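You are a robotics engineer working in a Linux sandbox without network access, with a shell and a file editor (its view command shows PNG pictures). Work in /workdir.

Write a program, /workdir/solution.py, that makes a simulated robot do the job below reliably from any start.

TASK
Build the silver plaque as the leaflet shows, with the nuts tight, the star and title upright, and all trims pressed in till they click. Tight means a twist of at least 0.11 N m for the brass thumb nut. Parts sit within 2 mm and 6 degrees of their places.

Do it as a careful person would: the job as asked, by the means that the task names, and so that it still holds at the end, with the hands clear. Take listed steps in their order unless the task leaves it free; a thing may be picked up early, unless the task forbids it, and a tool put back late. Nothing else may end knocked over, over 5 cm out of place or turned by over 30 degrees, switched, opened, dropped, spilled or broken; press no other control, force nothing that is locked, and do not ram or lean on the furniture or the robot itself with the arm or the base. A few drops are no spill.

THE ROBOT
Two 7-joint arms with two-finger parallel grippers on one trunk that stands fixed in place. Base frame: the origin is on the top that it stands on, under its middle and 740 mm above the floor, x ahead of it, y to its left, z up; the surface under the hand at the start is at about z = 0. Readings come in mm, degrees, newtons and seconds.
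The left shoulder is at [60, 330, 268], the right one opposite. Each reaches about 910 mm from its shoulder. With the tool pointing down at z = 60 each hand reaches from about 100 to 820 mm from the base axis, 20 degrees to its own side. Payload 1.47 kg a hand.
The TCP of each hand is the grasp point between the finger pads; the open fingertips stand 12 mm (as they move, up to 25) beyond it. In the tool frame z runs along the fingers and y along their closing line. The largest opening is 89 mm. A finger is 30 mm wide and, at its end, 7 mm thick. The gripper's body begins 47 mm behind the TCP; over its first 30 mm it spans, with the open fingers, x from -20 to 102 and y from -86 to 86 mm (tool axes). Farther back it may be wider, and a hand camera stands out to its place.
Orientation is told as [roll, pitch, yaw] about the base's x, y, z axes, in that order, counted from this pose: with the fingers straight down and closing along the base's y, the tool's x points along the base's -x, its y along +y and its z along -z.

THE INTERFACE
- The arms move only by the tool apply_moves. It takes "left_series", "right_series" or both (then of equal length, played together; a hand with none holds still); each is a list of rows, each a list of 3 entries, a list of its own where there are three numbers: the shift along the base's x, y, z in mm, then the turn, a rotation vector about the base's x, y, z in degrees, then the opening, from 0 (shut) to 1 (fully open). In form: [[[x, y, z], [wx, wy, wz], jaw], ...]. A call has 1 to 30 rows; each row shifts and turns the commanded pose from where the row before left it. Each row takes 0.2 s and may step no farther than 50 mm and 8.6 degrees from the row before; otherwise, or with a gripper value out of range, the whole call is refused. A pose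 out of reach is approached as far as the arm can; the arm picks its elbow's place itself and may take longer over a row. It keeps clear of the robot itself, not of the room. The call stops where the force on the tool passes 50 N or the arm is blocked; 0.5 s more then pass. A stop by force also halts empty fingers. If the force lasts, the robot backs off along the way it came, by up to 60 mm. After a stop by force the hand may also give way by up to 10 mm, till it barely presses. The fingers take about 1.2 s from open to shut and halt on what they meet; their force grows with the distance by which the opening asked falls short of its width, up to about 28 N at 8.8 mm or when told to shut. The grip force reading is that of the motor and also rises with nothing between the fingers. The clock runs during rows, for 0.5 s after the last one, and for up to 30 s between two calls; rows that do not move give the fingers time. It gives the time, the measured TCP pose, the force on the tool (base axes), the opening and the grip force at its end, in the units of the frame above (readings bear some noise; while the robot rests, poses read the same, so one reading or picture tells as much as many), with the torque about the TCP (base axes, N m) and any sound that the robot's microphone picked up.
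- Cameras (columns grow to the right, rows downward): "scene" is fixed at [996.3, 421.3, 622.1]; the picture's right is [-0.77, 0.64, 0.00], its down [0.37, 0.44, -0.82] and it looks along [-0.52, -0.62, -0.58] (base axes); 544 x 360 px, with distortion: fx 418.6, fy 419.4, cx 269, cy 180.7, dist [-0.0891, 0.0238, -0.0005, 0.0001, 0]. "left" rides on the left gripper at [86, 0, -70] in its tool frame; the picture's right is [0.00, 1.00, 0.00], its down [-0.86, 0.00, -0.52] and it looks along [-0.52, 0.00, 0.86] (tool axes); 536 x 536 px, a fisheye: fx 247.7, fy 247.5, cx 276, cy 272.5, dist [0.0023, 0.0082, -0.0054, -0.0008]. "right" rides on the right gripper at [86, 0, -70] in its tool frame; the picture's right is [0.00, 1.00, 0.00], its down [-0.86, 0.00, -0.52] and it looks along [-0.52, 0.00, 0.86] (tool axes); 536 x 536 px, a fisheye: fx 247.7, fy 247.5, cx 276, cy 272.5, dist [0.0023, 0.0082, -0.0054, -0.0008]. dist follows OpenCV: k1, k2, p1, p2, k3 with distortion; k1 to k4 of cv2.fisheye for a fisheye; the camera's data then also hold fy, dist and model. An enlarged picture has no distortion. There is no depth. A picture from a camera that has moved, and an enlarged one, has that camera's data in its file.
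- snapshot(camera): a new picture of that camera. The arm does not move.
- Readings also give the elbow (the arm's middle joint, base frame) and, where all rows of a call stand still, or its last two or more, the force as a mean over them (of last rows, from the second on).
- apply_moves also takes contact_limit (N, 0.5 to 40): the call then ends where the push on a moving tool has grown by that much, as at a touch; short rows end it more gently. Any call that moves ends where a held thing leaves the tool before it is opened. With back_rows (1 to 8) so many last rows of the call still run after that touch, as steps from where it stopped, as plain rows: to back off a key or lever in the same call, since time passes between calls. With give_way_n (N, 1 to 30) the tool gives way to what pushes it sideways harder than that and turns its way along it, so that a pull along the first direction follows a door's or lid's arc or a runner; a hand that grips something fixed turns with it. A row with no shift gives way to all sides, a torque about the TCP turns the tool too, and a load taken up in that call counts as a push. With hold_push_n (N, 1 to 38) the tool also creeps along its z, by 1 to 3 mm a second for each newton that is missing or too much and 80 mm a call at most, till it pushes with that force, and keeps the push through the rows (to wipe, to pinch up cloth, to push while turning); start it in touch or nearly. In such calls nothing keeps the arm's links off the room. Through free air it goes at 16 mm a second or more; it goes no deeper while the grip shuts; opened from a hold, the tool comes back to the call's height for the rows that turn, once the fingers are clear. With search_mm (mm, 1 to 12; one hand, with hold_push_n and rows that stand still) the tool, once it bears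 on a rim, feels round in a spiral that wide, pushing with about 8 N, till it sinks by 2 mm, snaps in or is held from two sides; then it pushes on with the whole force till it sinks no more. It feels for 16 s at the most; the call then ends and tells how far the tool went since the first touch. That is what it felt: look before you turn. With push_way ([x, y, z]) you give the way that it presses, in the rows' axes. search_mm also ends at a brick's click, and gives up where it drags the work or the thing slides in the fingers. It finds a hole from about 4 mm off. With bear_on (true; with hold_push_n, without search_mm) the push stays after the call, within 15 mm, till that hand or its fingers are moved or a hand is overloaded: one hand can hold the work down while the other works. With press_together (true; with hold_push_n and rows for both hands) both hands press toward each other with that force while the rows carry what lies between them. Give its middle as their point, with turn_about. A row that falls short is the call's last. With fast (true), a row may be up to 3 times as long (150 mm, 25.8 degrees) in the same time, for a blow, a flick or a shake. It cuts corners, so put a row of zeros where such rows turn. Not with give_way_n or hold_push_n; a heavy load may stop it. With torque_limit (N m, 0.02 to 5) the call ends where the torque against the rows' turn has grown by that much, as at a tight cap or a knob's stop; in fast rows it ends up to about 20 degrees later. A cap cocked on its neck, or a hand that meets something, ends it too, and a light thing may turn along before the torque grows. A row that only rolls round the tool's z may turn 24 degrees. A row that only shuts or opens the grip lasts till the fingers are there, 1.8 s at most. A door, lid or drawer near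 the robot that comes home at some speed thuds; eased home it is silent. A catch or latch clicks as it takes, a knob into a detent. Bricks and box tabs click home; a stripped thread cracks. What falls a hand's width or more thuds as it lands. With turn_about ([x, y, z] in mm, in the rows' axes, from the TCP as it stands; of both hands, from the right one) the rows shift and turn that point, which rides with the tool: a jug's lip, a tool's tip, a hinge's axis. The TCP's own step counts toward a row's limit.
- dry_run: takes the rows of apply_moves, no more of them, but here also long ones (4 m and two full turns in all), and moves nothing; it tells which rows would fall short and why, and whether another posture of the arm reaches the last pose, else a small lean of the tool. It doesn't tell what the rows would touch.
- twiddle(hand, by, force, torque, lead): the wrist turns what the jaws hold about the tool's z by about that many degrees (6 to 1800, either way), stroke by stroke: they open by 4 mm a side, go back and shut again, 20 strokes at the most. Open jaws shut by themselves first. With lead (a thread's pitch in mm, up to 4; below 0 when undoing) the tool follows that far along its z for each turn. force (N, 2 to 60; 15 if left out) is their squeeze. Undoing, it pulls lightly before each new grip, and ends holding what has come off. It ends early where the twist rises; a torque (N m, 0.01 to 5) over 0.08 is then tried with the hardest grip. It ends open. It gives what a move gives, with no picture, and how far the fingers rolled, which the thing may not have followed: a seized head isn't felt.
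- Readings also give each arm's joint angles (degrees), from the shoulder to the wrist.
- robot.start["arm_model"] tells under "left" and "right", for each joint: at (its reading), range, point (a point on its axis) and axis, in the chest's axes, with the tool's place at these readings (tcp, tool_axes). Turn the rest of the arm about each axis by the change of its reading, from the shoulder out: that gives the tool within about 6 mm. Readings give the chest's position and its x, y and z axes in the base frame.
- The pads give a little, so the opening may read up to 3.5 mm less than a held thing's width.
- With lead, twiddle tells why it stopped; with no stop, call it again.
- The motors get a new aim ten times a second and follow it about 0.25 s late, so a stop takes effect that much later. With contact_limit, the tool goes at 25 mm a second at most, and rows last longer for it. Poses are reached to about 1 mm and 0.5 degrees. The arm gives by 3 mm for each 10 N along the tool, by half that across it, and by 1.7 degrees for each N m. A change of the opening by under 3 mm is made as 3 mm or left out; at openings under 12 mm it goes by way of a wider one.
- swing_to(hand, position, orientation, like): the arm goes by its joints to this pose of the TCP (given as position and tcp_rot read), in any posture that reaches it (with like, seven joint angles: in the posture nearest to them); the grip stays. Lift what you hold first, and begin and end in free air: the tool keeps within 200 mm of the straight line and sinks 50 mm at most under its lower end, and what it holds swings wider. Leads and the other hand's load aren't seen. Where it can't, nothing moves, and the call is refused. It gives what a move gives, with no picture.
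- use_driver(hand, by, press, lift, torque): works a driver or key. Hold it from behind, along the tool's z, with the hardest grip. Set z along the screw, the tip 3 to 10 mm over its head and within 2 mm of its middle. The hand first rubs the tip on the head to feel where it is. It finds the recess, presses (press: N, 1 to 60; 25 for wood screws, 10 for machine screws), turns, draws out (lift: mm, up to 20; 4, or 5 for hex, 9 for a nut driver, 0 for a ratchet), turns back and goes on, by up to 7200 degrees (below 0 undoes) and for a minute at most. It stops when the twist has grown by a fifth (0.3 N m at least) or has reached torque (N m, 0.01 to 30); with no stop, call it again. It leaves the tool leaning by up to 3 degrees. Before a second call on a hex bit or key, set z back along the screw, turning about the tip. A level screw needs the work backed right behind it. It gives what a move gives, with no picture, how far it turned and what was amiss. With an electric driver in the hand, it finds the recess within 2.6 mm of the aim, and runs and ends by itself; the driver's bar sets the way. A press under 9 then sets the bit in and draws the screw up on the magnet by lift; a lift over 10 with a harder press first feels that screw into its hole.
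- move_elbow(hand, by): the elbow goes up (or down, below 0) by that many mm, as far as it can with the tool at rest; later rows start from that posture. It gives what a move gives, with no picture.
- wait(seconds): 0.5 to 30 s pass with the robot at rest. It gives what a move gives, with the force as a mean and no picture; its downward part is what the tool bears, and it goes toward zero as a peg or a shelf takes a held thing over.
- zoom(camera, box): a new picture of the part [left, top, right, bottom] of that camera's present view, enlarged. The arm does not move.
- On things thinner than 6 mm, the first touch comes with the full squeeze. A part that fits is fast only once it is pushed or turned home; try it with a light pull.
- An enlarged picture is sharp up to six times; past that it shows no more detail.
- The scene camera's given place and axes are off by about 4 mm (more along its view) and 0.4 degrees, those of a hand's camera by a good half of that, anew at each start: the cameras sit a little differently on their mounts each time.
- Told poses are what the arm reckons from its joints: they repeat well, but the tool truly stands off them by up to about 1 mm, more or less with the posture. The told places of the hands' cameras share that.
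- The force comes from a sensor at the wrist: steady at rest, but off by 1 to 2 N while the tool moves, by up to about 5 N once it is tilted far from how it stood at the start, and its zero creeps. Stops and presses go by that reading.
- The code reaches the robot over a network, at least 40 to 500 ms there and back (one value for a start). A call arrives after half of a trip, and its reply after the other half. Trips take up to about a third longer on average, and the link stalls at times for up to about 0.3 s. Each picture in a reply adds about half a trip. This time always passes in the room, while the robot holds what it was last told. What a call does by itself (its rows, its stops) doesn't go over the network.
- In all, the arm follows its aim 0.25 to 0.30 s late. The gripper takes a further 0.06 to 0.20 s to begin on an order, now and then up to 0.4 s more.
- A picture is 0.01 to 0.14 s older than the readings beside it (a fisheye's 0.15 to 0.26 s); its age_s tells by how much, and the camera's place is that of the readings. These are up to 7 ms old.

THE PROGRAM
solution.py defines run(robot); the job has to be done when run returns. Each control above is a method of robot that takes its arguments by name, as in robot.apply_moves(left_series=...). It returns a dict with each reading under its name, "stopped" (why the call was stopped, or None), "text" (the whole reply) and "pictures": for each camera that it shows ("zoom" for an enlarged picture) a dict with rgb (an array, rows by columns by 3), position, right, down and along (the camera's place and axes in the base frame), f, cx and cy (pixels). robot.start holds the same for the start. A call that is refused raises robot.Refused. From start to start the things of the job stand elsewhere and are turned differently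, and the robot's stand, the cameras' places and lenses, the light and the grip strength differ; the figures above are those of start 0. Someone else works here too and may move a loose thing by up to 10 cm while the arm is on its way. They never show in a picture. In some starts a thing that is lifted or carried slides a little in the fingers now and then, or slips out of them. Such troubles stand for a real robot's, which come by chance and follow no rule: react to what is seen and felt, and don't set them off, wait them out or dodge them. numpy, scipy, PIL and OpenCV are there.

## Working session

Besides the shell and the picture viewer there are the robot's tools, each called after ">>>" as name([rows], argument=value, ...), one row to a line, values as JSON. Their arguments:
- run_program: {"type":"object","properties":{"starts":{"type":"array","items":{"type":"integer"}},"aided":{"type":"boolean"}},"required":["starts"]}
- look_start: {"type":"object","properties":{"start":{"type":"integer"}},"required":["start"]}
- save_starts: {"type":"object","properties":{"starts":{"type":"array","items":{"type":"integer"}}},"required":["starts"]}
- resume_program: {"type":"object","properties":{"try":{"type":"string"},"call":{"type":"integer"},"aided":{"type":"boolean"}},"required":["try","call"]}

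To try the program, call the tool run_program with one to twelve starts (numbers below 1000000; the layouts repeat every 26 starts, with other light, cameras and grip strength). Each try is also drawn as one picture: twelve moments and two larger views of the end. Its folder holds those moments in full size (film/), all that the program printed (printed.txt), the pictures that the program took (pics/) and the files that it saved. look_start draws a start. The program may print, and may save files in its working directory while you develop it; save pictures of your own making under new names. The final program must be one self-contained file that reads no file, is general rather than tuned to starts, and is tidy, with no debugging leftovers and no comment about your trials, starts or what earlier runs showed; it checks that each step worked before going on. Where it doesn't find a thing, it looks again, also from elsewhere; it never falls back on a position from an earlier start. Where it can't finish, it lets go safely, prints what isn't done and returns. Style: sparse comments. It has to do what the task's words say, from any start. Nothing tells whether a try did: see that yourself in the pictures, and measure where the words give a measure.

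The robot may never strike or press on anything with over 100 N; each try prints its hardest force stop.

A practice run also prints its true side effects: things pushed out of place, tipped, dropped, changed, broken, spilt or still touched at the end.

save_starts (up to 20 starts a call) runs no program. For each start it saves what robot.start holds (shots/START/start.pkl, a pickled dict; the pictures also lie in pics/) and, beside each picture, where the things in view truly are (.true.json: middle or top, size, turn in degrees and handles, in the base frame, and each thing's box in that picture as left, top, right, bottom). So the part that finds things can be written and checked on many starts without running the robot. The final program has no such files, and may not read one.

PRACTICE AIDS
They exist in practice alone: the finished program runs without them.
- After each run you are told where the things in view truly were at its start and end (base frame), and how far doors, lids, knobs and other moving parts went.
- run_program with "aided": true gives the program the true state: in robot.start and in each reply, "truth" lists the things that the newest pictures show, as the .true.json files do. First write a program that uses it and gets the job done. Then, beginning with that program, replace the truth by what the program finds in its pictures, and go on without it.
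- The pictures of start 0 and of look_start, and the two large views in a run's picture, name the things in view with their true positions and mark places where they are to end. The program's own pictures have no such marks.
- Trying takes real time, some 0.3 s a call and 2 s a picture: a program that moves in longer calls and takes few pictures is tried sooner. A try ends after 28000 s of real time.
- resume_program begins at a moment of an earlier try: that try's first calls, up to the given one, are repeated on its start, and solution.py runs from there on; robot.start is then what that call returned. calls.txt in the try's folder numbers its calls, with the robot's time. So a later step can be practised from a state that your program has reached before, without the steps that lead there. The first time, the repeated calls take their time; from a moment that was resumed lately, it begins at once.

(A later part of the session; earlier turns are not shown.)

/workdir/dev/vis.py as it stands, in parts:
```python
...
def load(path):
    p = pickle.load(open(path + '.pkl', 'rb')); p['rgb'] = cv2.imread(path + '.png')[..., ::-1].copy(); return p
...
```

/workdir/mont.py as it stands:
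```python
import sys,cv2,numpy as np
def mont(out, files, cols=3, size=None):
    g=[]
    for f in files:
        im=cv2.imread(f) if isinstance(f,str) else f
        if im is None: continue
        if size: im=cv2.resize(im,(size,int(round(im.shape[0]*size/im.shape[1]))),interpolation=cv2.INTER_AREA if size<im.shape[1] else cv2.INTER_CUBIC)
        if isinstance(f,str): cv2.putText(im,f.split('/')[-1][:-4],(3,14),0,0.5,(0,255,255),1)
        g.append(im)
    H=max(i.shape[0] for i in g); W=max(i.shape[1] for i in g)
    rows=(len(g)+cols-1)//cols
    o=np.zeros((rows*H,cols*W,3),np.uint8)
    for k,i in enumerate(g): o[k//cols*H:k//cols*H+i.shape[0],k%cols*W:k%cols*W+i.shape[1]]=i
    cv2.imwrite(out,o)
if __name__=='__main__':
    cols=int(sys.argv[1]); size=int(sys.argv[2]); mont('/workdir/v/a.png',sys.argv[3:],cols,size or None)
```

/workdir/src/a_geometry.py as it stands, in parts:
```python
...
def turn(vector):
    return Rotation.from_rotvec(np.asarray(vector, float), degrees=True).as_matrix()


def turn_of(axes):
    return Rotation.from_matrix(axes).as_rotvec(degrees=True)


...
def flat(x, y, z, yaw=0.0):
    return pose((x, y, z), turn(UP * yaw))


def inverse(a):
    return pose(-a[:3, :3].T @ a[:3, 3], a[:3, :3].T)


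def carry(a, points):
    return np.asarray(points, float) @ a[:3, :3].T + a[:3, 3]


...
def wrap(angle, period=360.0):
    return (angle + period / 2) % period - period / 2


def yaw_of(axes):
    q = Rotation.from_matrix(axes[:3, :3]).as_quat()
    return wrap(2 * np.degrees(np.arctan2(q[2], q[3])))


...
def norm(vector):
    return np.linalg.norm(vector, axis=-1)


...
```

View /workdir/v/a.png

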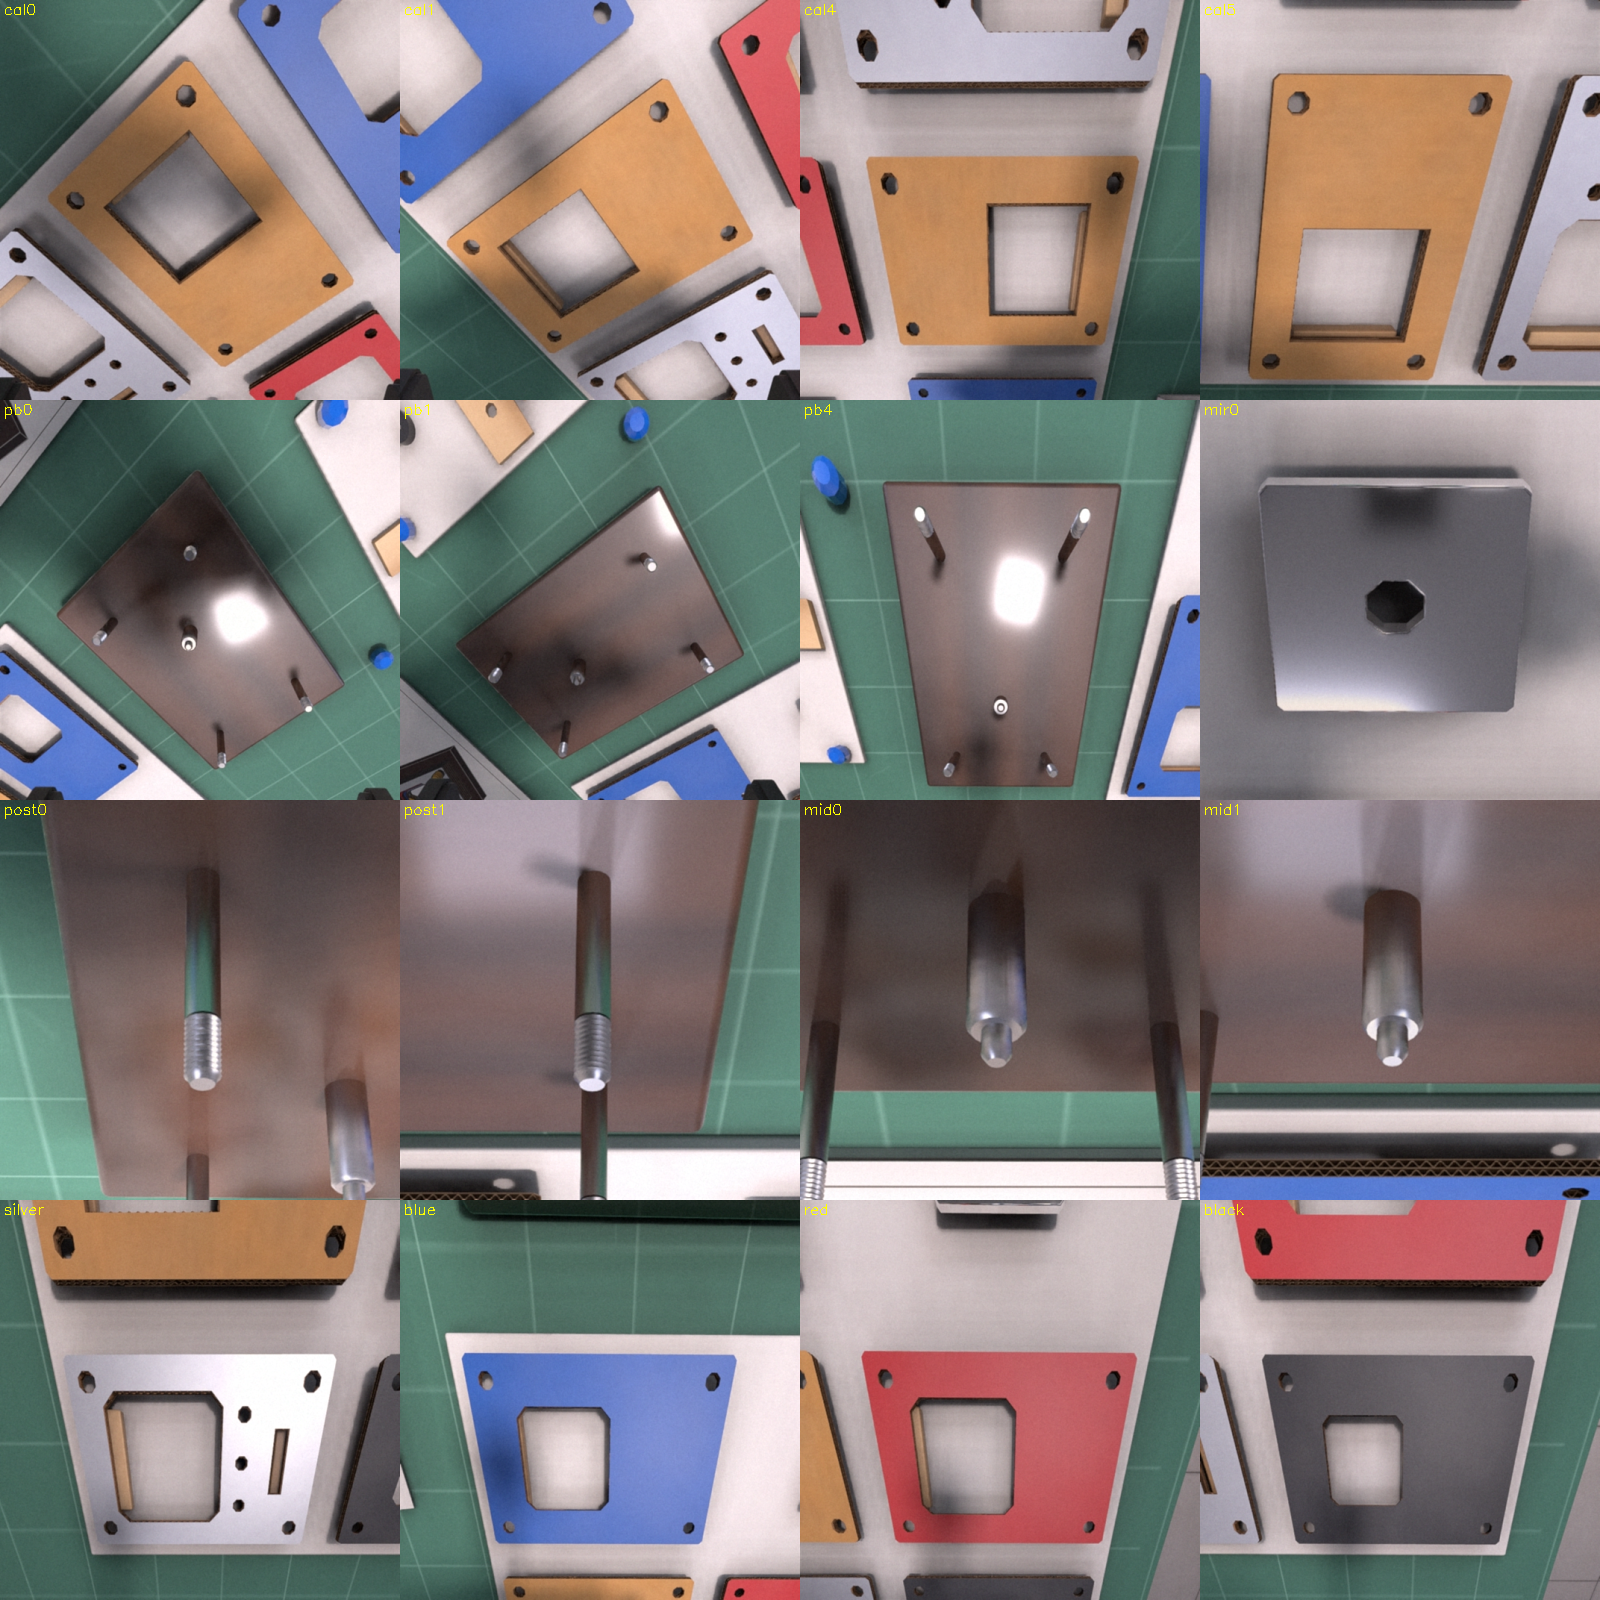

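View /workdir/start0/pics/000_scene.png

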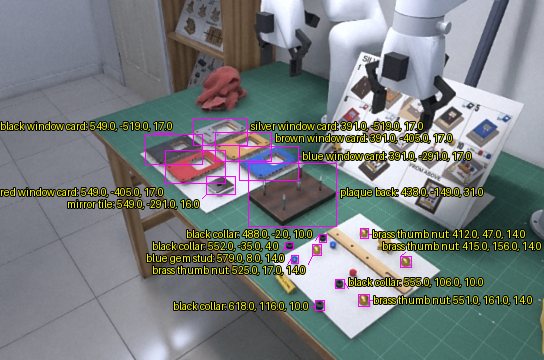

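```bash
cd /workdir; python3 - <<'E'
import pickle,numpy as np
for n in ['cal0','z1','z2','full']:
    p=pickle.load(open(f'runs/010_start15/{n}.pkl','rb'))
    print(n,{k:v for k,v in p.items() if k not in('truth','state')})
print({k:v for k,v in p['state'].items() if k.startswith('right')})
s=pickle.load(open('shots/15/start.pkl','rb'))
print(s.keys()); print({k:v for k,v in s['pictures']['scene'].items() if k!='rgb'})
print(s['arm_model']['left'])
import json
for t in json.load(open('shots/15/pics/000_scene.true.json')) if True else []: print(t)
E
```

```text
cal0 {'position': array([ 325.1, -249.4,  220.2]), 'right': array([ 0.6425,  0.7663, -0.001 ]), 'down': array([ 0.6568, -0.5501,  0.5157]), 'along': array([ 0.3947, -0.3321, -0.8568]), 'f': 580.8, 'cx': 278.9, 'cy': 410.5, 'age_s': 0.228}
z1 {'position': array([ 548.9, -419. ,  199.7]), 'right': array([ 1.e+00,  8.e-04, -3.e-03]), 'down': array([ 0.0022, -0.8539,  0.5205]), 'along': array([-0.0021, -0.5205, -0.8539]), 'f': 564.6, 'cx': 195.7, 'cy': 335.7, 'age_s': 0.235}
z2 {'position': array([ 548.9, -419. ,  199.7]), 'right': array([ 1.e+00,  8.e-04, -3.e-03]), 'down': array([ 0.0022, -0.8539,  0.5205]), 'along': array([-0.0021, -0.5205, -0.8539]), 'f': 1215.8, 'cx': 273.5, 'cy': 797.8, 'age_s': 0.24}
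full {'position': array([ 548.9, -419. ,  199.7]), 'right': array([ 1.e+00,  8.e-04, -3.e-03]), 'down': array([ 0.0022, -0.8539,  0.5205]), 'along': array([-0.0021, -0.5205, -0.8539]), 'f': 247.7, 'cx': 276.0, 'cy': 272.5, 'fy': 247.5, 'dist': array([ 0.0023,  0.0082, -0.0054, -0.0008]), 'model': 'fisheye', 'age_s': 0.219}
{'right_position': [548.5, -505.5, 130.4], 'right_tcp_rot': [-0.2, -0.2, -89.9], 'right_ft_force': [0.0, -0.3, 0.0], 'right_ft_torque': [0.05, 0.0, -0.01], 'right_finger_gap': 88.8, 'right_finger_force': 0.1, 'right_joint angles': [11.2, 18.6, -33.2, 113.5, 12.6, 51.5, -118.6], 'right_elbow': [198.1, -331.9, 532.0]}
dict_keys(['stopped', 'text', 'time_s', 'left_position', 'left_tcp_rot', 'left_ft_force', 'left_ft_torque', 'left_finger_gap', 'left_finger_force', 'left_joint angles', 'left_elbow', 'right_position', 'right_tcp_rot', 'right_ft_force', 'right_ft_torque', 'right_finger_gap', 'right_finger_force', 'right_joint angles', 'right_elbow', 'chest position', 'chest axes', 'pictures', 'arm_model'])
{'position': array([964.3, 541.4, 661.3]), 'right': array([-0.8214,  0.5703,  0.    ]), 'down': array([ 0.3572,  0.5145, -0.7795]), 'along': array([-0.4446, -0.6403, -0.6264]), 'f': 403.3, 'cx': 269.0, 'cy': 180.7, 'fy': 404.1, 'dist': array([-0.0891,  0.0238, -0.0005,  0.0001,  0.    ]), 'model': 'radial', 'age_s': 0.104}
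{'at': [37.34, -21.1, -16.42, 131.46, -6.22, 69.0, -155.71], 'range': [[-175.0, 175.0], [-116.0, 118.0], [-175.0, 175.0], [-3.0, 181.0], [-175.0, 175.0], [-95.0, 178.0], [-175.0, 175.0]], 'point': [[60.0, 330.0, 0.0], [60.0, 330.0, 0.0], [-23.8, 394.0, 273.4], [22.5, 377.3, 291.5], [342.7, 242.4, 240.5], [342.7, 242.4, 240.5], [411.9, 211.2, 143.4]], 'axis': [[0.0, 0.0, -1.0], [0.6066, 0.795, 0.0], [0.2862, -0.2183, -0.933], [0.3723, 0.9225, -0.1017], [-0.8511, 0.383, 0.359], [0.4102, 0.912, -0.0006], [0.0009, 0.0002, 1.0]], 'slides': [False, False, False, False, False, False, False], 'tcp': [411.8, 211.2, -6.4], 'tool_axes': [[-1.0, -0.0013, 0.0009], [-0.0013, 1.0, -0.0002], [-0.0009, -0.0002, -1.0]]}
time_s
things
```

```bash
cd /workdir; cat > src/b_vision.py <<'E'


class Mount:
    """How far a camera sits off its told place, in the camera's own frame."""

    def __init__(self):
        self.fix = np.eye(4)


class View:
    def __init__(self, picture, mount):
        self.rgb = np.asarray(picture["rgb"], np.float32)
        self.lens = {key: picture.get(key) for key in ("f", "fy", "cx", "cy", "dist", "model")}
        axes = np.column_stack([picture[key] for key in ("right", "down", "along")])
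        self.told = pose(picture["position"], Rotation.from_matrix(axes).as_matrix())
        self.mount = mount
        self.hidden = None

    @property
    def pose(self):
        return self.told @ self.mount.fix

    @property
    def place(self):
        return self.pose[:3, 3]

    def project(self, points, camera=None):
        return through_lens(self.lens, carry(inverse(self.pose if camera is None else camera), points))

    def scale(self, points):
        """Pixels per mm at these points."""
        seen = carry(inverse(self.pose), points)
        depth = norm(seen) if self.lens["model"] == "fisheye" else seen[..., 2]
        return self.lens["f"] / np.maximum(depth, 1.0)

    def sample(self, pixels, image=None):
        grid = pixels.astype(np.float32).reshape(len(pixels), -1, 2)
        image = self.rgb if image is None else image
        out = cv2.remap(image, grid[..., 0], grid[..., 1], cv2.INTER_LINEAR, borderMode=cv2.BORDER_REPLICATE)
        return out.reshape(pixels.shape[:-1] + image.shape[2:])

    def shows(self, pixels, margin=2):
        rows, columns = self.rgb.shape[:2]
        inside = (pixels >= margin).all(-1) & (pixels <= (columns - 1 - margin, rows - 1 - margin)).all(-1)
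        if self.hidden is not None:
            inside &= self.sample(pixels, self.hidden) == 0
        return inside


def through_lens(lens, seen):
    f, k = np.array([lens["f"], lens["fy"] or lens["f"]]), lens["dist"]
    centre = np.array([lens["cx"], lens["cy"]])
    if lens["model"] == "fisheye":
        radius = np.maximum(norm(seen[..., :2]), 1e-9)
        angle = np.arctan2(radius, seen[..., 2])
        bent = angle * np.polyval([k[3], k[2], k[1], k[0], 1], angle ** 2)
        return centre + f * seen[..., :2] * (bent / radius)[..., None]
    plane = seen[..., :2] / np.maximum(seen[..., 2:], 1e-3)
    if k is not None:
        plane = plane * np.polyval([k[4], k[1], k[0], 1], np.minimum((plane ** 2).sum(-1), 1.5))[..., None]
    return centre + f * plane


def along_loop(corners, spacing, margin=0.0):
    """Points and unit tangents spread evenly round a closed polygon."""
    sides = np.roll(corners, -1, 0) - corners
    lengths = norm(sides)
    ends = np.cumsum(lengths)
    count = max(8, int(ends[-1] / spacing))
    run = (np.arange(count) + 0.5) * ends[-1] / count
    side = np.searchsorted(ends, run)
    left = ends[side] - run
    tangents = sides[side] / lengths[side, None]
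    points = corners[side] + tangents * (lengths[side] - left)[:, None]
    keep = np.minimum(left, lengths[side] - left) >= np.minimum(margin, 0.3 * lengths[side])
    return points[keep], tangents[keep]


class Face:
    """A flat top face, given by loops that have the face on their left."""

    def __init__(self, loops, spacing=2.0):
        found = [along_loop(np.asarray(loop, float), spacing, 1.0) for loop in loops]
        self.points, self.tangents = (np.concatenate(part) for part in zip(*found))

    def contour(self, eye):
        return self.points, self.tangents


class Solid:
    """A union of convex pieces, each given by points, that is known by its silhouette."""

    def __init__(self, pieces, spacing=0.8):
        self.pieces, self.spacing = [np.asarray(piece, float) for piece in pieces], spacing
        self.points = np.concatenate(self.pieces)

    def contour(self, eye):
        sight = self.points.mean(0) - eye
        sight /= norm(sight)
        right = np.cross(sight, np.eye(3)[np.argmin(abs(sight))])
        right /= norm(right)
        axes = np.column_stack([right, np.cross(right, sight), sight])

        def plane(points):
            seen = (points - eye) @ axes
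            return (100 * seen[:, :2] / seen[:, 2:]).astype(np.float32)

        loops = [piece[cv2.convexHull(plane(piece), returnPoints=False)[:, 0]] for piece in self.pieces]
        rims = [plane(loop) for loop in loops]
        found = []
        for loop in loops:
            points, tangents = along_loop(loop, self.spacing)
            keep, seen = np.ones(len(points), bool), plane(points)
            for other, rim in zip(loops, rims):
                if other is not loop:
                    side, to = np.roll(rim, -1, 0) - rim, seen[:, None] - rim
                    keep &= (side[:, 0] * to[..., 1] - side[:, 1] * to[..., 0] < -0.05 * norm(side)).any(1)
            found.append((points[keep], tangents[keep]))
        return tuple(np.concatenate(part) for part in zip(*found))


def first_edge(profile, steps):
    """Favours the first change of colour on the way out of a matt face."""
    change = norm(np.gradient(profile, axis=1))
    strayed = np.maximum.accumulate(norm(profile - profile[:, :2].mean(1, keepdims=True)), 1)
    before = np.pad(strayed, ((0, 0), (5, 0)))[:, :-5]
    return change, change * np.exp(-(before / 45) ** 2)


class Edges:
    """The edges that one view shows near a shape's contour."""

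    def __init__(self, view, shape, at, reach, judge):
        self.view = view
        points, tangents = shape.contour(carry(inverse(at), view.place))
        pixels = view.project(carry(at, points))
        along = view.project(carry(at, points + 0.1 * tangents)) - pixels
        along /= np.maximum(norm(along), 1e-9)[:, None]
        outward = along[:, ::-1] * (-1, 1)
        scale = view.scale(carry(at, points))
        span = max(reach * np.median(scale), 4.0)
        steps = np.linspace(-span, span, 2 * min(int(span / 0.7), 20) + 1)
        lines = pixels[:, None] + steps[:, None] * outward[:, None]
        width = min(0.25 * shape_spacing(points) * np.median(scale), 3.0)
        blurred = cv2.GaussianBlur(view.rgb, (0, 0), max(0.7, 0.6 * (steps[1] - steps[0])))
        profile = sum(view.sample(lines + k * width * along[:, None], blurred) for k in (-1, 0, 1)) / 3
        change, liking = judge(profile, steps)
        peak = (change[:, 1:-1] >= change[:, :-2]) & (change[:, 1:-1] >= change[:, 2:])
        liking = liking[:, 1:-1] * peak * np.exp(-0.7 * (steps[1:-1] / span) ** 2)
        best, rows = liking.argmax(1) + 1, np.arange(len(points))
        low, top, high = (change[rows, best + k] for k in (-1, 0, 1))
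        offset = steps[best] + (steps[1] - steps[0]) * 0.5 * (high - low) / np.maximum(2 * top - low - high, 1e-6)
        keep = view.shows(lines[:, [0, -1]]).all(1)
        self.share_shown = keep.mean()
        self.points, self.outward, self.scale = points[keep], outward[keep], scale[keep]
        self.found = (pixels + offset[:, None] * outward)[keep]
        self.weight = np.clip(liking.max(1) / 6, 0, 1)[keep]

    def miss(self, at, fix=None):
        camera = None if fix is None else self.view.told @ fix
        return ((self.view.project(carry(at, self.points), camera) - self.found) * self.outward).sum(1) / self.scale


def shape_spacing(points):
    return np.median(norm(np.diff(points, axis=0)))


def nudged(a, step):
    return pose(a[:3, 3] + step[:3], turn(step[3:]) @ a[:3, :3])


def descend(misses, weight, step, loose, width):
    """Robust least squares on a step that is held near zero by the spreads in loose."""
    loose, step = np.asarray(loose, float), step.copy()
    free = np.flatnonzero(loose)
    for _ in range(4):
        miss = misses(step)
        slope = np.column_stack([(misses(step + 0.01 * np.eye(len(step))[k]) - miss) / 0.01 for k in free])
        trust = weight / (1 + (miss / width) ** 2) ** 2 / 0.5 ** 2
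        system = slope.T @ (slope * trust[:, None]) + np.diag(loose[free] ** -2)
        step[free] -= np.linalg.solve(system, slope.T @ (trust * miss) + step[free] / loose[free] ** 2)
    return step


def fit(views, shape, guess, loose, reaches, judge=first_edge):
    """The pose near guess that lays the shape on the views' edges, and the share of it that agrees."""
    step = np.zeros(6)
    for reach in reaches:
        edges = [Edges(view, shape, nudged(guess, step), reach, judge) for view in views]
        weight = np.concatenate([e.weight for e in edges])

        def misses(trial):
            at = nudged(guess, trial)
            return np.concatenate([e.miss(at) for e in edges])

        if len(weight) < 12:
            return guess, 0.0
        step = descend(misses, weight, step, loose, 0.5 * reach)
    return nudged(guess, step), float(np.mean(weight * np.exp(-(misses(step) / 0.5) ** 2)))


def calibrate(views, shape, guess, loose, reaches, judge=first_edge):
    """Fits the shape and the camera's mount together; the views must differ by rolls of the wrist."""
    mount = views[0].mount
    step, first = np.zeros(12), mount.fix
    for reach in reaches:
        edges = [Edges(view, shape, nudged(guess, step[:6]), reach, judge) for view in views]
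        weight = np.concatenate([e.weight for e in edges])

        def misses(trial):
            at, fix = nudged(guess, trial[:6]), nudged(first, trial[6:])
            return np.concatenate([e.miss(at, fix) for e in edges])

        step = descend(misses, weight, step, (*loose, 2, 2, 2, 0.3, 0.3, 0.3), 0.5 * reach)
        mount.fix = nudged(first, step[6:])
    return nudged(guess, step[:6]), float(np.mean(weight * np.exp(-(misses(step) / 0.5) ** 2)))
E
cat > build.sh <<'E'
#!/bin/bash
# usage: build.sh [dev entry files...]
cd /workdir; cat src/*.py "$@" > solution.py; cat src/*.py > dev/sol.py; python3 -m py_compile solution.py && wc -l solution.py
E
chmod +x build.sh
cat > dev/dbg.py <<'E'
import sys; sys.path.insert(0,'/workdir'); sys.path.insert(0,'/workdir/dev')
from sol import *
import pickle, glob, json
from vis import load, loadj
from mont import mont
np.set_printoptions(precision=2, suppress=True, linewidth=160)
def V(path, mount): return View(load(path), mount)
def overlay(view, items, k=1, crop=None):
    im = cv2.resize(view.rgb[..., ::-1].astype(np.uint8), None, fx=k, fy=k, interpolation=cv2.INTER_CUBIC)
    allp=[]
    for (shape, at), col in zip(items, [(0,255,255),(255,0,255),(0,0,255),(255,255,0)]*9):
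        p, t = shape.contour(carry(inverse(at), view.place)); u = (view.project(carry(at, p)) + .5) * k - .5; allp.append(u)
        for q in u:
            if abs(q).max()<1e4: cv2.circle(im, tuple(int(round(v*8)) for v in q), 5, col, -1, cv2.LINE_AA, 3)
    if crop:
        u=np.concatenate(allp); c=(u.min(0)+u.max(0))/2; r=(u.max(0)-u.min(0)).max()/2*crop
        im=cv2.getRectSubPix(im,(int(2*r),int(2*r)),tuple(map(float,c)))
    return im
def p6(a): return np.r_[a[:3,3], turn_of(a[:3,:3])]
def show(ims, cols=3, size=500): mont('/workdir/v/a.png', ims, cols, size)
E
cat > /tmp/t1.py <<'E'
import sys; sys.path.insert(0,'/workdir/dev')
from dbg import *
def rect(hx,hy,c=0,cx=0,cy=0,z=0):
    p=[(hx,hy-c),(hx-c,hy),(-hx+c,hy),(-hx,hy-c),(-hx,-hy+c),(-hx+c,-hy),(hx-c,-hy),(hx,-hy+c)] if c else [(hx,hy),(-hx,hy),(-hx,-hy),(hx,-hy)]
    return np.array([(x+cx,y+cy,z) for x,y in p],float)
m=Mount(); R='runs/010_start15/'
vs=[V(R+f'cal{i}',m) for i in range(8)]
sh=Face([rect(67,45,2.5),rect(27.3,27.3,0,19)[::-1]])
for sel in ([0,1,2,3],[0,2,4,6],range(8)):
    m.fix=np.eye(4)
    at,q=calibrate([vs[i] for i in sel],sh,flat(391,-305,19,180),(9,9,.3,.1,.1,3),(6,4,2,1,1))
    print(p6(at),yaw_of(at),q,p6(m.fix), 'tool', p6(CAMERA@m.fix@inverse(CAMERA)))
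    for v in vs:
        a,q=fit([v],sh,at,(9,9,0,0,0,3),(2,1,1)); b,q2=fit([v],sh,at,(9,9,9,0,0,3),(2,1,1)); print('   ',(a[:3,3]-at[:3,3]),round(wrap(yaw_of(a)-yaw_of(at)),2),round(q,2),(b[:3,3]-at[:3,3]),round(q2,2))
show([overlay(v,[(sh,at)]) for v in vs[:6]])
E
./build.sh; time python3 /tmp/t1.py
```

```text
298 solution.py
[ 390.76 -304.32   18.93    0.08    0.06  179.76] 179.76417898694774 0.8543143345354608 [ 0.16  2.33 -0.47  0.16  0.02  0.09] tool [-1.55  0.14 -1.37 -0.06  0.16  0.07]
    [0.17 0.23 0.  ] 0.09 0.88 [0.03 0.43 0.67] 0.95
    [-0.13 -0.02  0.  ] -0.03 0.9 [-0.17 -0.08 -0.17] 0.9
    [-0.04  0.05  0.  ] 0.03 0.9 [ 0.02 -0.    0.27] 0.83
    [-0.   -0.18  0.  ] -0.06 0.94 [ 0.02 -0.07 -0.3 ] 0.95
    [-0.32 -0.03  0.  ] -0.04 0.9 [-0.29  0.02  0.48] 0.97
    [-0.26 -0.03  0.  ] -0.11 0.84 [0.07 0.22 0.73] 0.9
    [ 0.11 -0.78  0.  ] -0.03 0.91 [ 0.07 -0.77  0.47] 0.98
    [0.65 0.08 0.  ] 0.02 0.89 [0.69 0.04 0.47] 0.97
[ 390.85 -304.26   19.02    0.01   -0.16 -179.9 ] -179.89925025379023 0.9021657850809746 [-0.96  2.03 -0.26  0.11  0.31 -0.13] tool [-1.47 -0.32 -1.11 -0.2   0.11 -0.27]
    [-0.06  0.16  0.  ] 0.07 0.94 [-0.13  0.24  0.31] 0.96
    [-0.29  0.1   0.  ] -0.08 0.84 [-0.41 -0.09 -0.5 ] 0.9
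    [-0.03  0.08  0.  ] 0.0 0.89 [-0.03  0.08 -0.02] 0.88
    [ 0.02 -0.38  0.  ] -0.12 0.88 [ 0.06 -0.15 -0.63] 0.95
    [ 0.26 -0.01  0.  ] -0.0 0.96 [ 0.27 -0.01  0.06] 0.96
    [ 0.07 -0.01  0.  ] -0.08 0.83 [0.4  0.24 0.72] 0.9
    [-0.07 -0.14  0.  ] -0.04 0.98 [-0.07 -0.14  0.03] 0.98
    [-0.09 -0.05  0.  ] 0.01 0.97 [-0.09 -0.05  0.04] 0.97
[ 390.82 -304.33   19.     -0.05   -0.08 -179.84] -179.84474578120165 0.8754864057094253 [-0.48  1.71 -0.44  0.01  0.24 -0.25] tool [-1.23  0.12 -1.25 -0.08  0.01 -0.34]
    [0.11 0.27 0.  ] 0.09 0.9 [-0.01  0.43  0.57] 0.96
    [-0.22  0.    0.  ] -0.01 0.87 [-0.27 -0.09 -0.25] 0.89
    [-0.13  0.06  0.  ] 0.03 0.9 [-0.07  0.03  0.17] 0.88
    [-0.04 -0.19  0.  ] -0.04 0.92 [-0.01 -0.04 -0.39] 0.95
    [0.26 0.03 0.  ] 0.0 0.97 [0.26 0.03 0.06] 0.97
    [0.07 0.02 0.  ] -0.04 0.83 [0.45 0.27 0.71] 0.9
    [-0.02 -0.15  0.  ] -0.02 0.98 [-0.02 -0.15  0.03] 0.98
    [-0.    0.04  0.  ] 0.02 0.97 [-0.    0.03  0.04] 0.97
real	0m1.711s
user	0m1.652s
sys	0m0.134s
```

```bash
cd /workdir; cat >> dev/dbg.py <<'E'
def rect(hx,hy,c=0,cx=0,cy=0,z=0):
    p=[(hx,hy-c),(hx-c,hy),(-hx+c,hy),(-hx,hy-c),(-hx,-hy+c),(-hx+c,-hy),(hx-c,-hy),(hx,-hy+c)] if c else [(hx,hy),(-hx,hy),(-hx,-hy),(hx,-hy)]
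    return np.array([(x+cx,y+cy,z) for x,y in p],float)
def rectify(view, at, x0,x1,y0,y1,z=0,res=0.1,grid=5):
    X,Y=np.meshgrid(np.arange(x0,x1,res),np.arange(y1,y0,-res))
    im=cv2.remap(view.rgb,*view.project(carry(at,np.stack([X,Y,X*0+z],-1))).astype(np.float32).transpose(2,0,1),cv2.INTER_CUBIC)
    im=np.clip(im,0,255).astype(np.uint8)[...,::-1].copy()
    if grid:
        for x in np.arange(np.ceil(x0/grid)*grid,x1,grid):
            for y in np.arange(np.ceil(y0/grid)*grid,y1,grid):
                cv2.circle(im,(int(round((x-x0)/res)),int(round((y1-y)/res))),2 if (x%(2*grid)==0 and y%(2*grid)==0) else 1,(0,255,255) if x or y else (0,0,255),-1)
    return im
E
cat > /tmp/t2.py <<'E'
import sys; sys.path.insert(0,'/workdir/dev')
from dbg import *
m=Mount(); R='runs/010_start15/'
vs=[V(R+f'cal{i}',m) for i in range(8)]
sh=Face([rect(67,45,2.5),rect(27.3,27.3,0,19)[::-1]])
at,q=calibrate(vs,sh,flat(391,-305,19,180),(9,9,.3,.1,.1,3),(6,4,2,1,1)); np.save('/tmp/fix15.npy',m.fix)
def octo(r,cx,cy): a=np.radians(np.arange(8)*-45+22.5); return np.c_[cx+r/np.cos(np.pi/8)*np.cos(a),cy+r/np.cos(np.pi/8)*np.sin(a),a*0]
def sides(views,loop,at):
    s=Face([loop],1.0); out={}
    for v in views:
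        e=Edges(v,s,at,1.5,first_edge); d=-e.miss(at); 
        t=s.tangents if len(s.tangents)==len(d) else None
        if t is None: continue
        for k,dd in zip(np.round(np.degrees(np.arctan2(-t[:,0],t[:,1]))).astype(int),d): out.setdefault(k,[]).append(dd)
    return {int(k):round(float(np.median(v)),2) for k,v in sorted(out.items())}
print('brown',sides(vs,rect(67,45,2.5),at),sides(vs,rect(27.3,27.3,0,19)[::-1],at),[np.mean(list(sides(vs,octo(4,a,b),at).values())).round(2) for a in(57,-57) for b in (35,-35)])
ims=[rectify(vs[6],at,-70,70,-48,48,res=.2)]
for n,xy,w in [('silver',(391,-419),31.5),('blue',(391,-191),25),('red',(549,-305),28),('black',(549,-419),22)]:
    v=V(R+n,m); s=Face([rect(67,45,2.5),rect(w,w,4,19)[::-1]])
    a,q=fit([v],s,flat(*xy,19,180),(9,9,.3,.1,.1,3),(6,4,2,1,1))
    print(n,a[:3,3],yaw_of(a),q,sides([v],rect(67,45,2.5),a),sides([v],rect(w,w,4,19)[::-1],a),[np.mean(list(sides([v],octo(3.7,x,b),a).values())).round(2) for x in(57,-57) for b in (35,-35)])
    ims.append(rectify(v,a,-70,70,-48,48,res=.2))
v=[V(R+'mir0',m),V(R+'mir1',m)]; s=Face([rect(26,26,1.5)])
a,q=fit(v,s,flat(549,-191,19,180),(9,9,3,.1,.1,3),(6,4,2,1,1)); print(a[:3,3],yaw_of(a),q,sides(v,rect(26,26,1.5),a),sides(v,octo(6,0,0),a))
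ims.append(rectify(v[0],a,-35,35,-30,30,res=.125))
show(ims,2,700)
E
python3 /tmp/t2.py
```

```text
brown {-180: 0.01, -135: 0.46, -90: 0.05, -45: 0.33, 0: 0.01, 45: 0.31, 90: -0.01, 135: 0.3} {-180: 0.03, -90: 0.02, 0: 0.11, 90: 0.07} [np.float64(-0.16), np.float64(-0.17), np.float64(-0.13), np.float64(-0.12)]
silver [ 390.86 -418.36   19.18] -179.87947845500497 0.9016299523471608 {-180: 0.0, -135: 0.48, -90: 0.0, -45: 0.34, 0: 0.0, 45: 0.14, 90: 0.0, 135: 0.23} {-180: 0.06, -135: -1.71, -90: -0.04, -45: -0.91, 0: 0.03, 45: -0.06, 90: -0.08, 135: -0.81} [np.float64(-0.4), np.float64(-0.55), np.float64(-0.37), np.float64(-0.48)]
blue [ 390.39 -190.6    18.91] -179.83729419454824 0.9292363808187737 {-180: 0.02, -135: 0.52, -90: 0.02, -45: 0.43, 0: -0.01, 45: 0.29, 90: -0.02, 135: 0.3} {-180: 0.01, -135: 0.72, -90: 0.04, -45: 0.92, 0: 0.1, 45: 0.89, 90: 0.09, 135: 0.95} [np.float64(0.16), np.float64(0.2), np.float64(0.3), np.float64(0.27)]
red [ 548.26 -303.69   18.73] -179.82944268572908 0.9142483490822535 {-180: 0.01, -135: 0.51, -90: 0.01, -45: 0.44, 0: -0.01, 45: 0.28, 90: -0.01, 135: 0.28} {-180: 0.01, -135: 1.09, -90: 0.85, -45: 1.07, 0: 0.02, 45: -14414.65, 90: 0.13, 135: -0.83} [np.float64(0.22), np.float64(0.23), np.float64(0.31), np.float64(0.29)]
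black [ 548.63 -418.     18.67] -179.85240086089277 0.8675592218425159 {-180: -0.01, -135: 0.48, -90: -0.01, -45: 0.43, 0: 0.02, 45: 0.3, 90: -0.02, 135: 0.27} {-180: 1.04, -135: 1.02, -90: 0.61, -45: 0.65, 0: -0.05, 45: 0.07, 90: 0.07, 135: 0.18} [np.float64(0.53), np.float64(0.27), np.float64(0.28), np.float64(0.23)]
[ 548.55 -190.09   18.05] -179.85435792563453 0.710199833169177 {-180: -0.09, -90: -0.2, 0: -0.14, 90: -0.18} {-180: -0.3, -135: -0.31, -90: -0.12, -45: -0.12, 0: 0.19, 45: 0.11, 90: -0.07, 135: -0.17}
```

View /workdir/v/a.png

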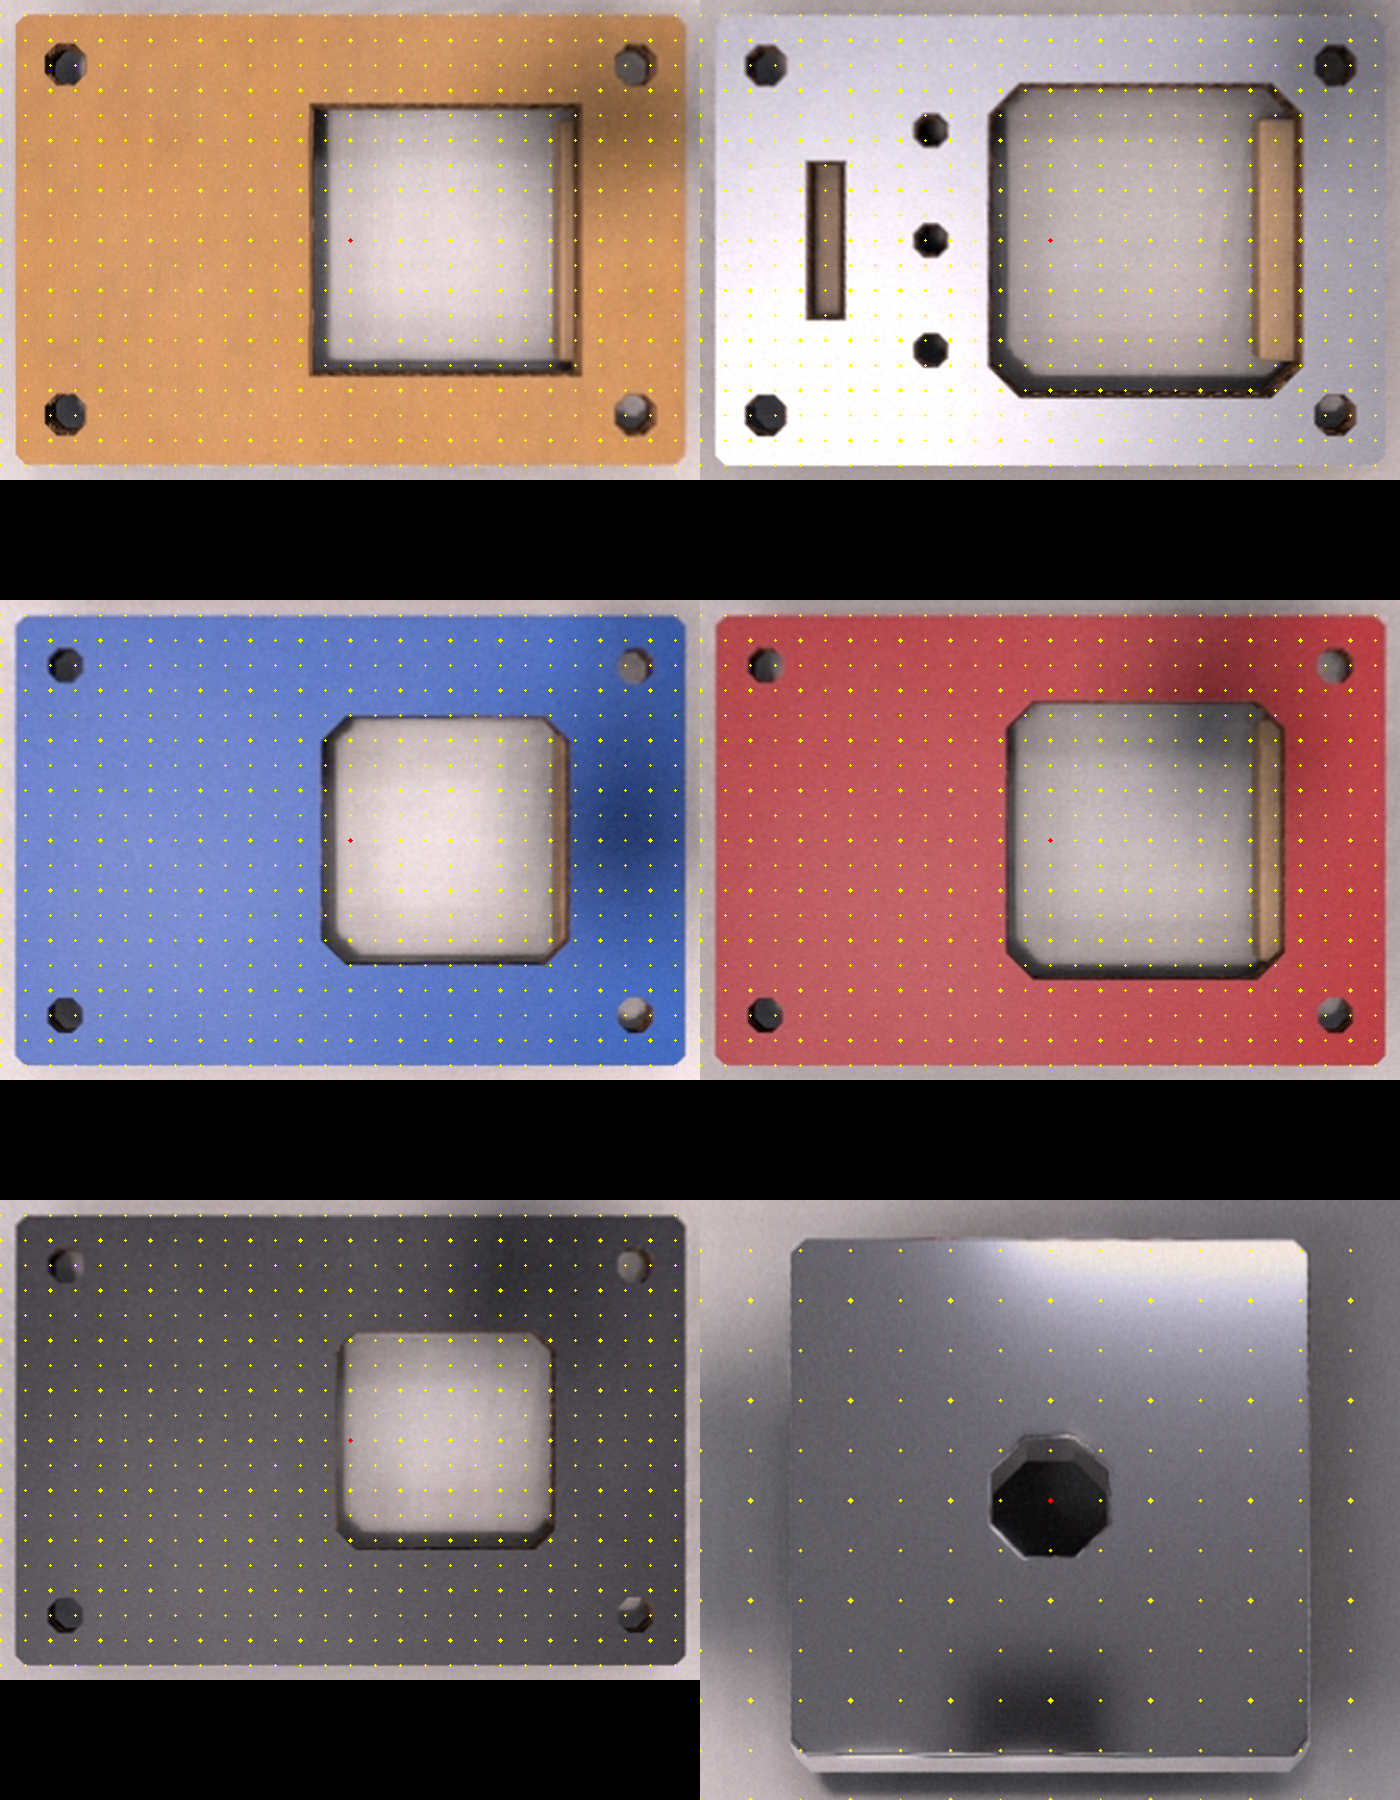

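```bash
cd /workdir; cat > /tmp/t3.py <<'E'
import sys; sys.path.insert(0,'/workdir/dev')
from dbg import *
m=Mount(); R='runs/010_start15/'; m.fix=np.load('/tmp/fix15.npy')
vs=[V(R+f'pb{i}',m) for i in range(5)]
def board_edge(profile,steps):
    g=(profile[...,1]-profile[...,0])/(profile.sum(-1)/3+20)*200
    c=np.maximum(np.gradient(g,axis=1),0); return c,c
for H in (8,10,12,14,16):
    sh=Solid([np.r_[rect(85,63,1,z=0),rect(85,63,1,z=H)]],2.0)
    at,q=fit(vs,sh,flat(418,-35,0,180),(9,9,0,0,0,3),(6,4,2,1,1),board_edge)
    d=[np.median(-Edges(v,sh,at,1.5,board_edge).miss(at)) for v in vs]
    print(H,at[:3,3],yaw_of(at),q,np.array(d))
sh=Solid([np.r_[rect(85,63,1,z=0),rect(85,63,1,z=12)]],2.0)
at,q=fit(vs,sh,flat(418,-35,0,180),(9,9,0,0,0,3),(6,4,2,1,1),board_edge)
ims=[]
for n,P in [('post0',(-57,-35,0)),('post1',(-57,-35,0)),('mid0',(19,0,0)),('mid1',(19,0,0))]:
    v=V(R+n,m); c=carry(at,P); d=v.place-c; d[2]=0; d/=norm(d)
    pl=pose(c,np.column_stack([np.cross(UP,d),UP,d]))
    ims.append(rectify(v,pl,-10,10,0,70,res=.08,grid=1))
ims.append(overlay(vs[4],[(sh,at)],1.6)); ims.append(overlay(vs[0],[(sh,at)],1.6))
cv2.imwrite('/workdir/v/a.png',np.hstack([cv2.resize(i,(int(i.shape[1]*875/i.shape[0]),875)) for i in ims[:5]]))
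E
python3 /tmp/t3.py
```

```text
8 [416.64 -35.27   0.  ] 179.8941501468077 0.15331243498109706 [ 0.12 -0.83  0.08  0.14 -0.77]
10 [417.22 -35.16   0.  ] 179.8338297918864 0.1758303351556302 [ 0.03 -0.87 -0.04 -0.91 -0.35]
12 [416.94 -35.12   0.  ] 179.68624154018192 0.1812891364430758 [-0.04 -0.92 -0.24 -1.29  0.83]
14 [417.02 -35.08   0.  ] 179.6936292178957 0.26713712920997706 [0.19 0.47 0.16 0.97 0.37]
16 [417.17 -34.72   0.  ] 179.83469006539667 0.5132661249390076 [ 0.28  0.03 -0.06 -0.01  0.05]
```

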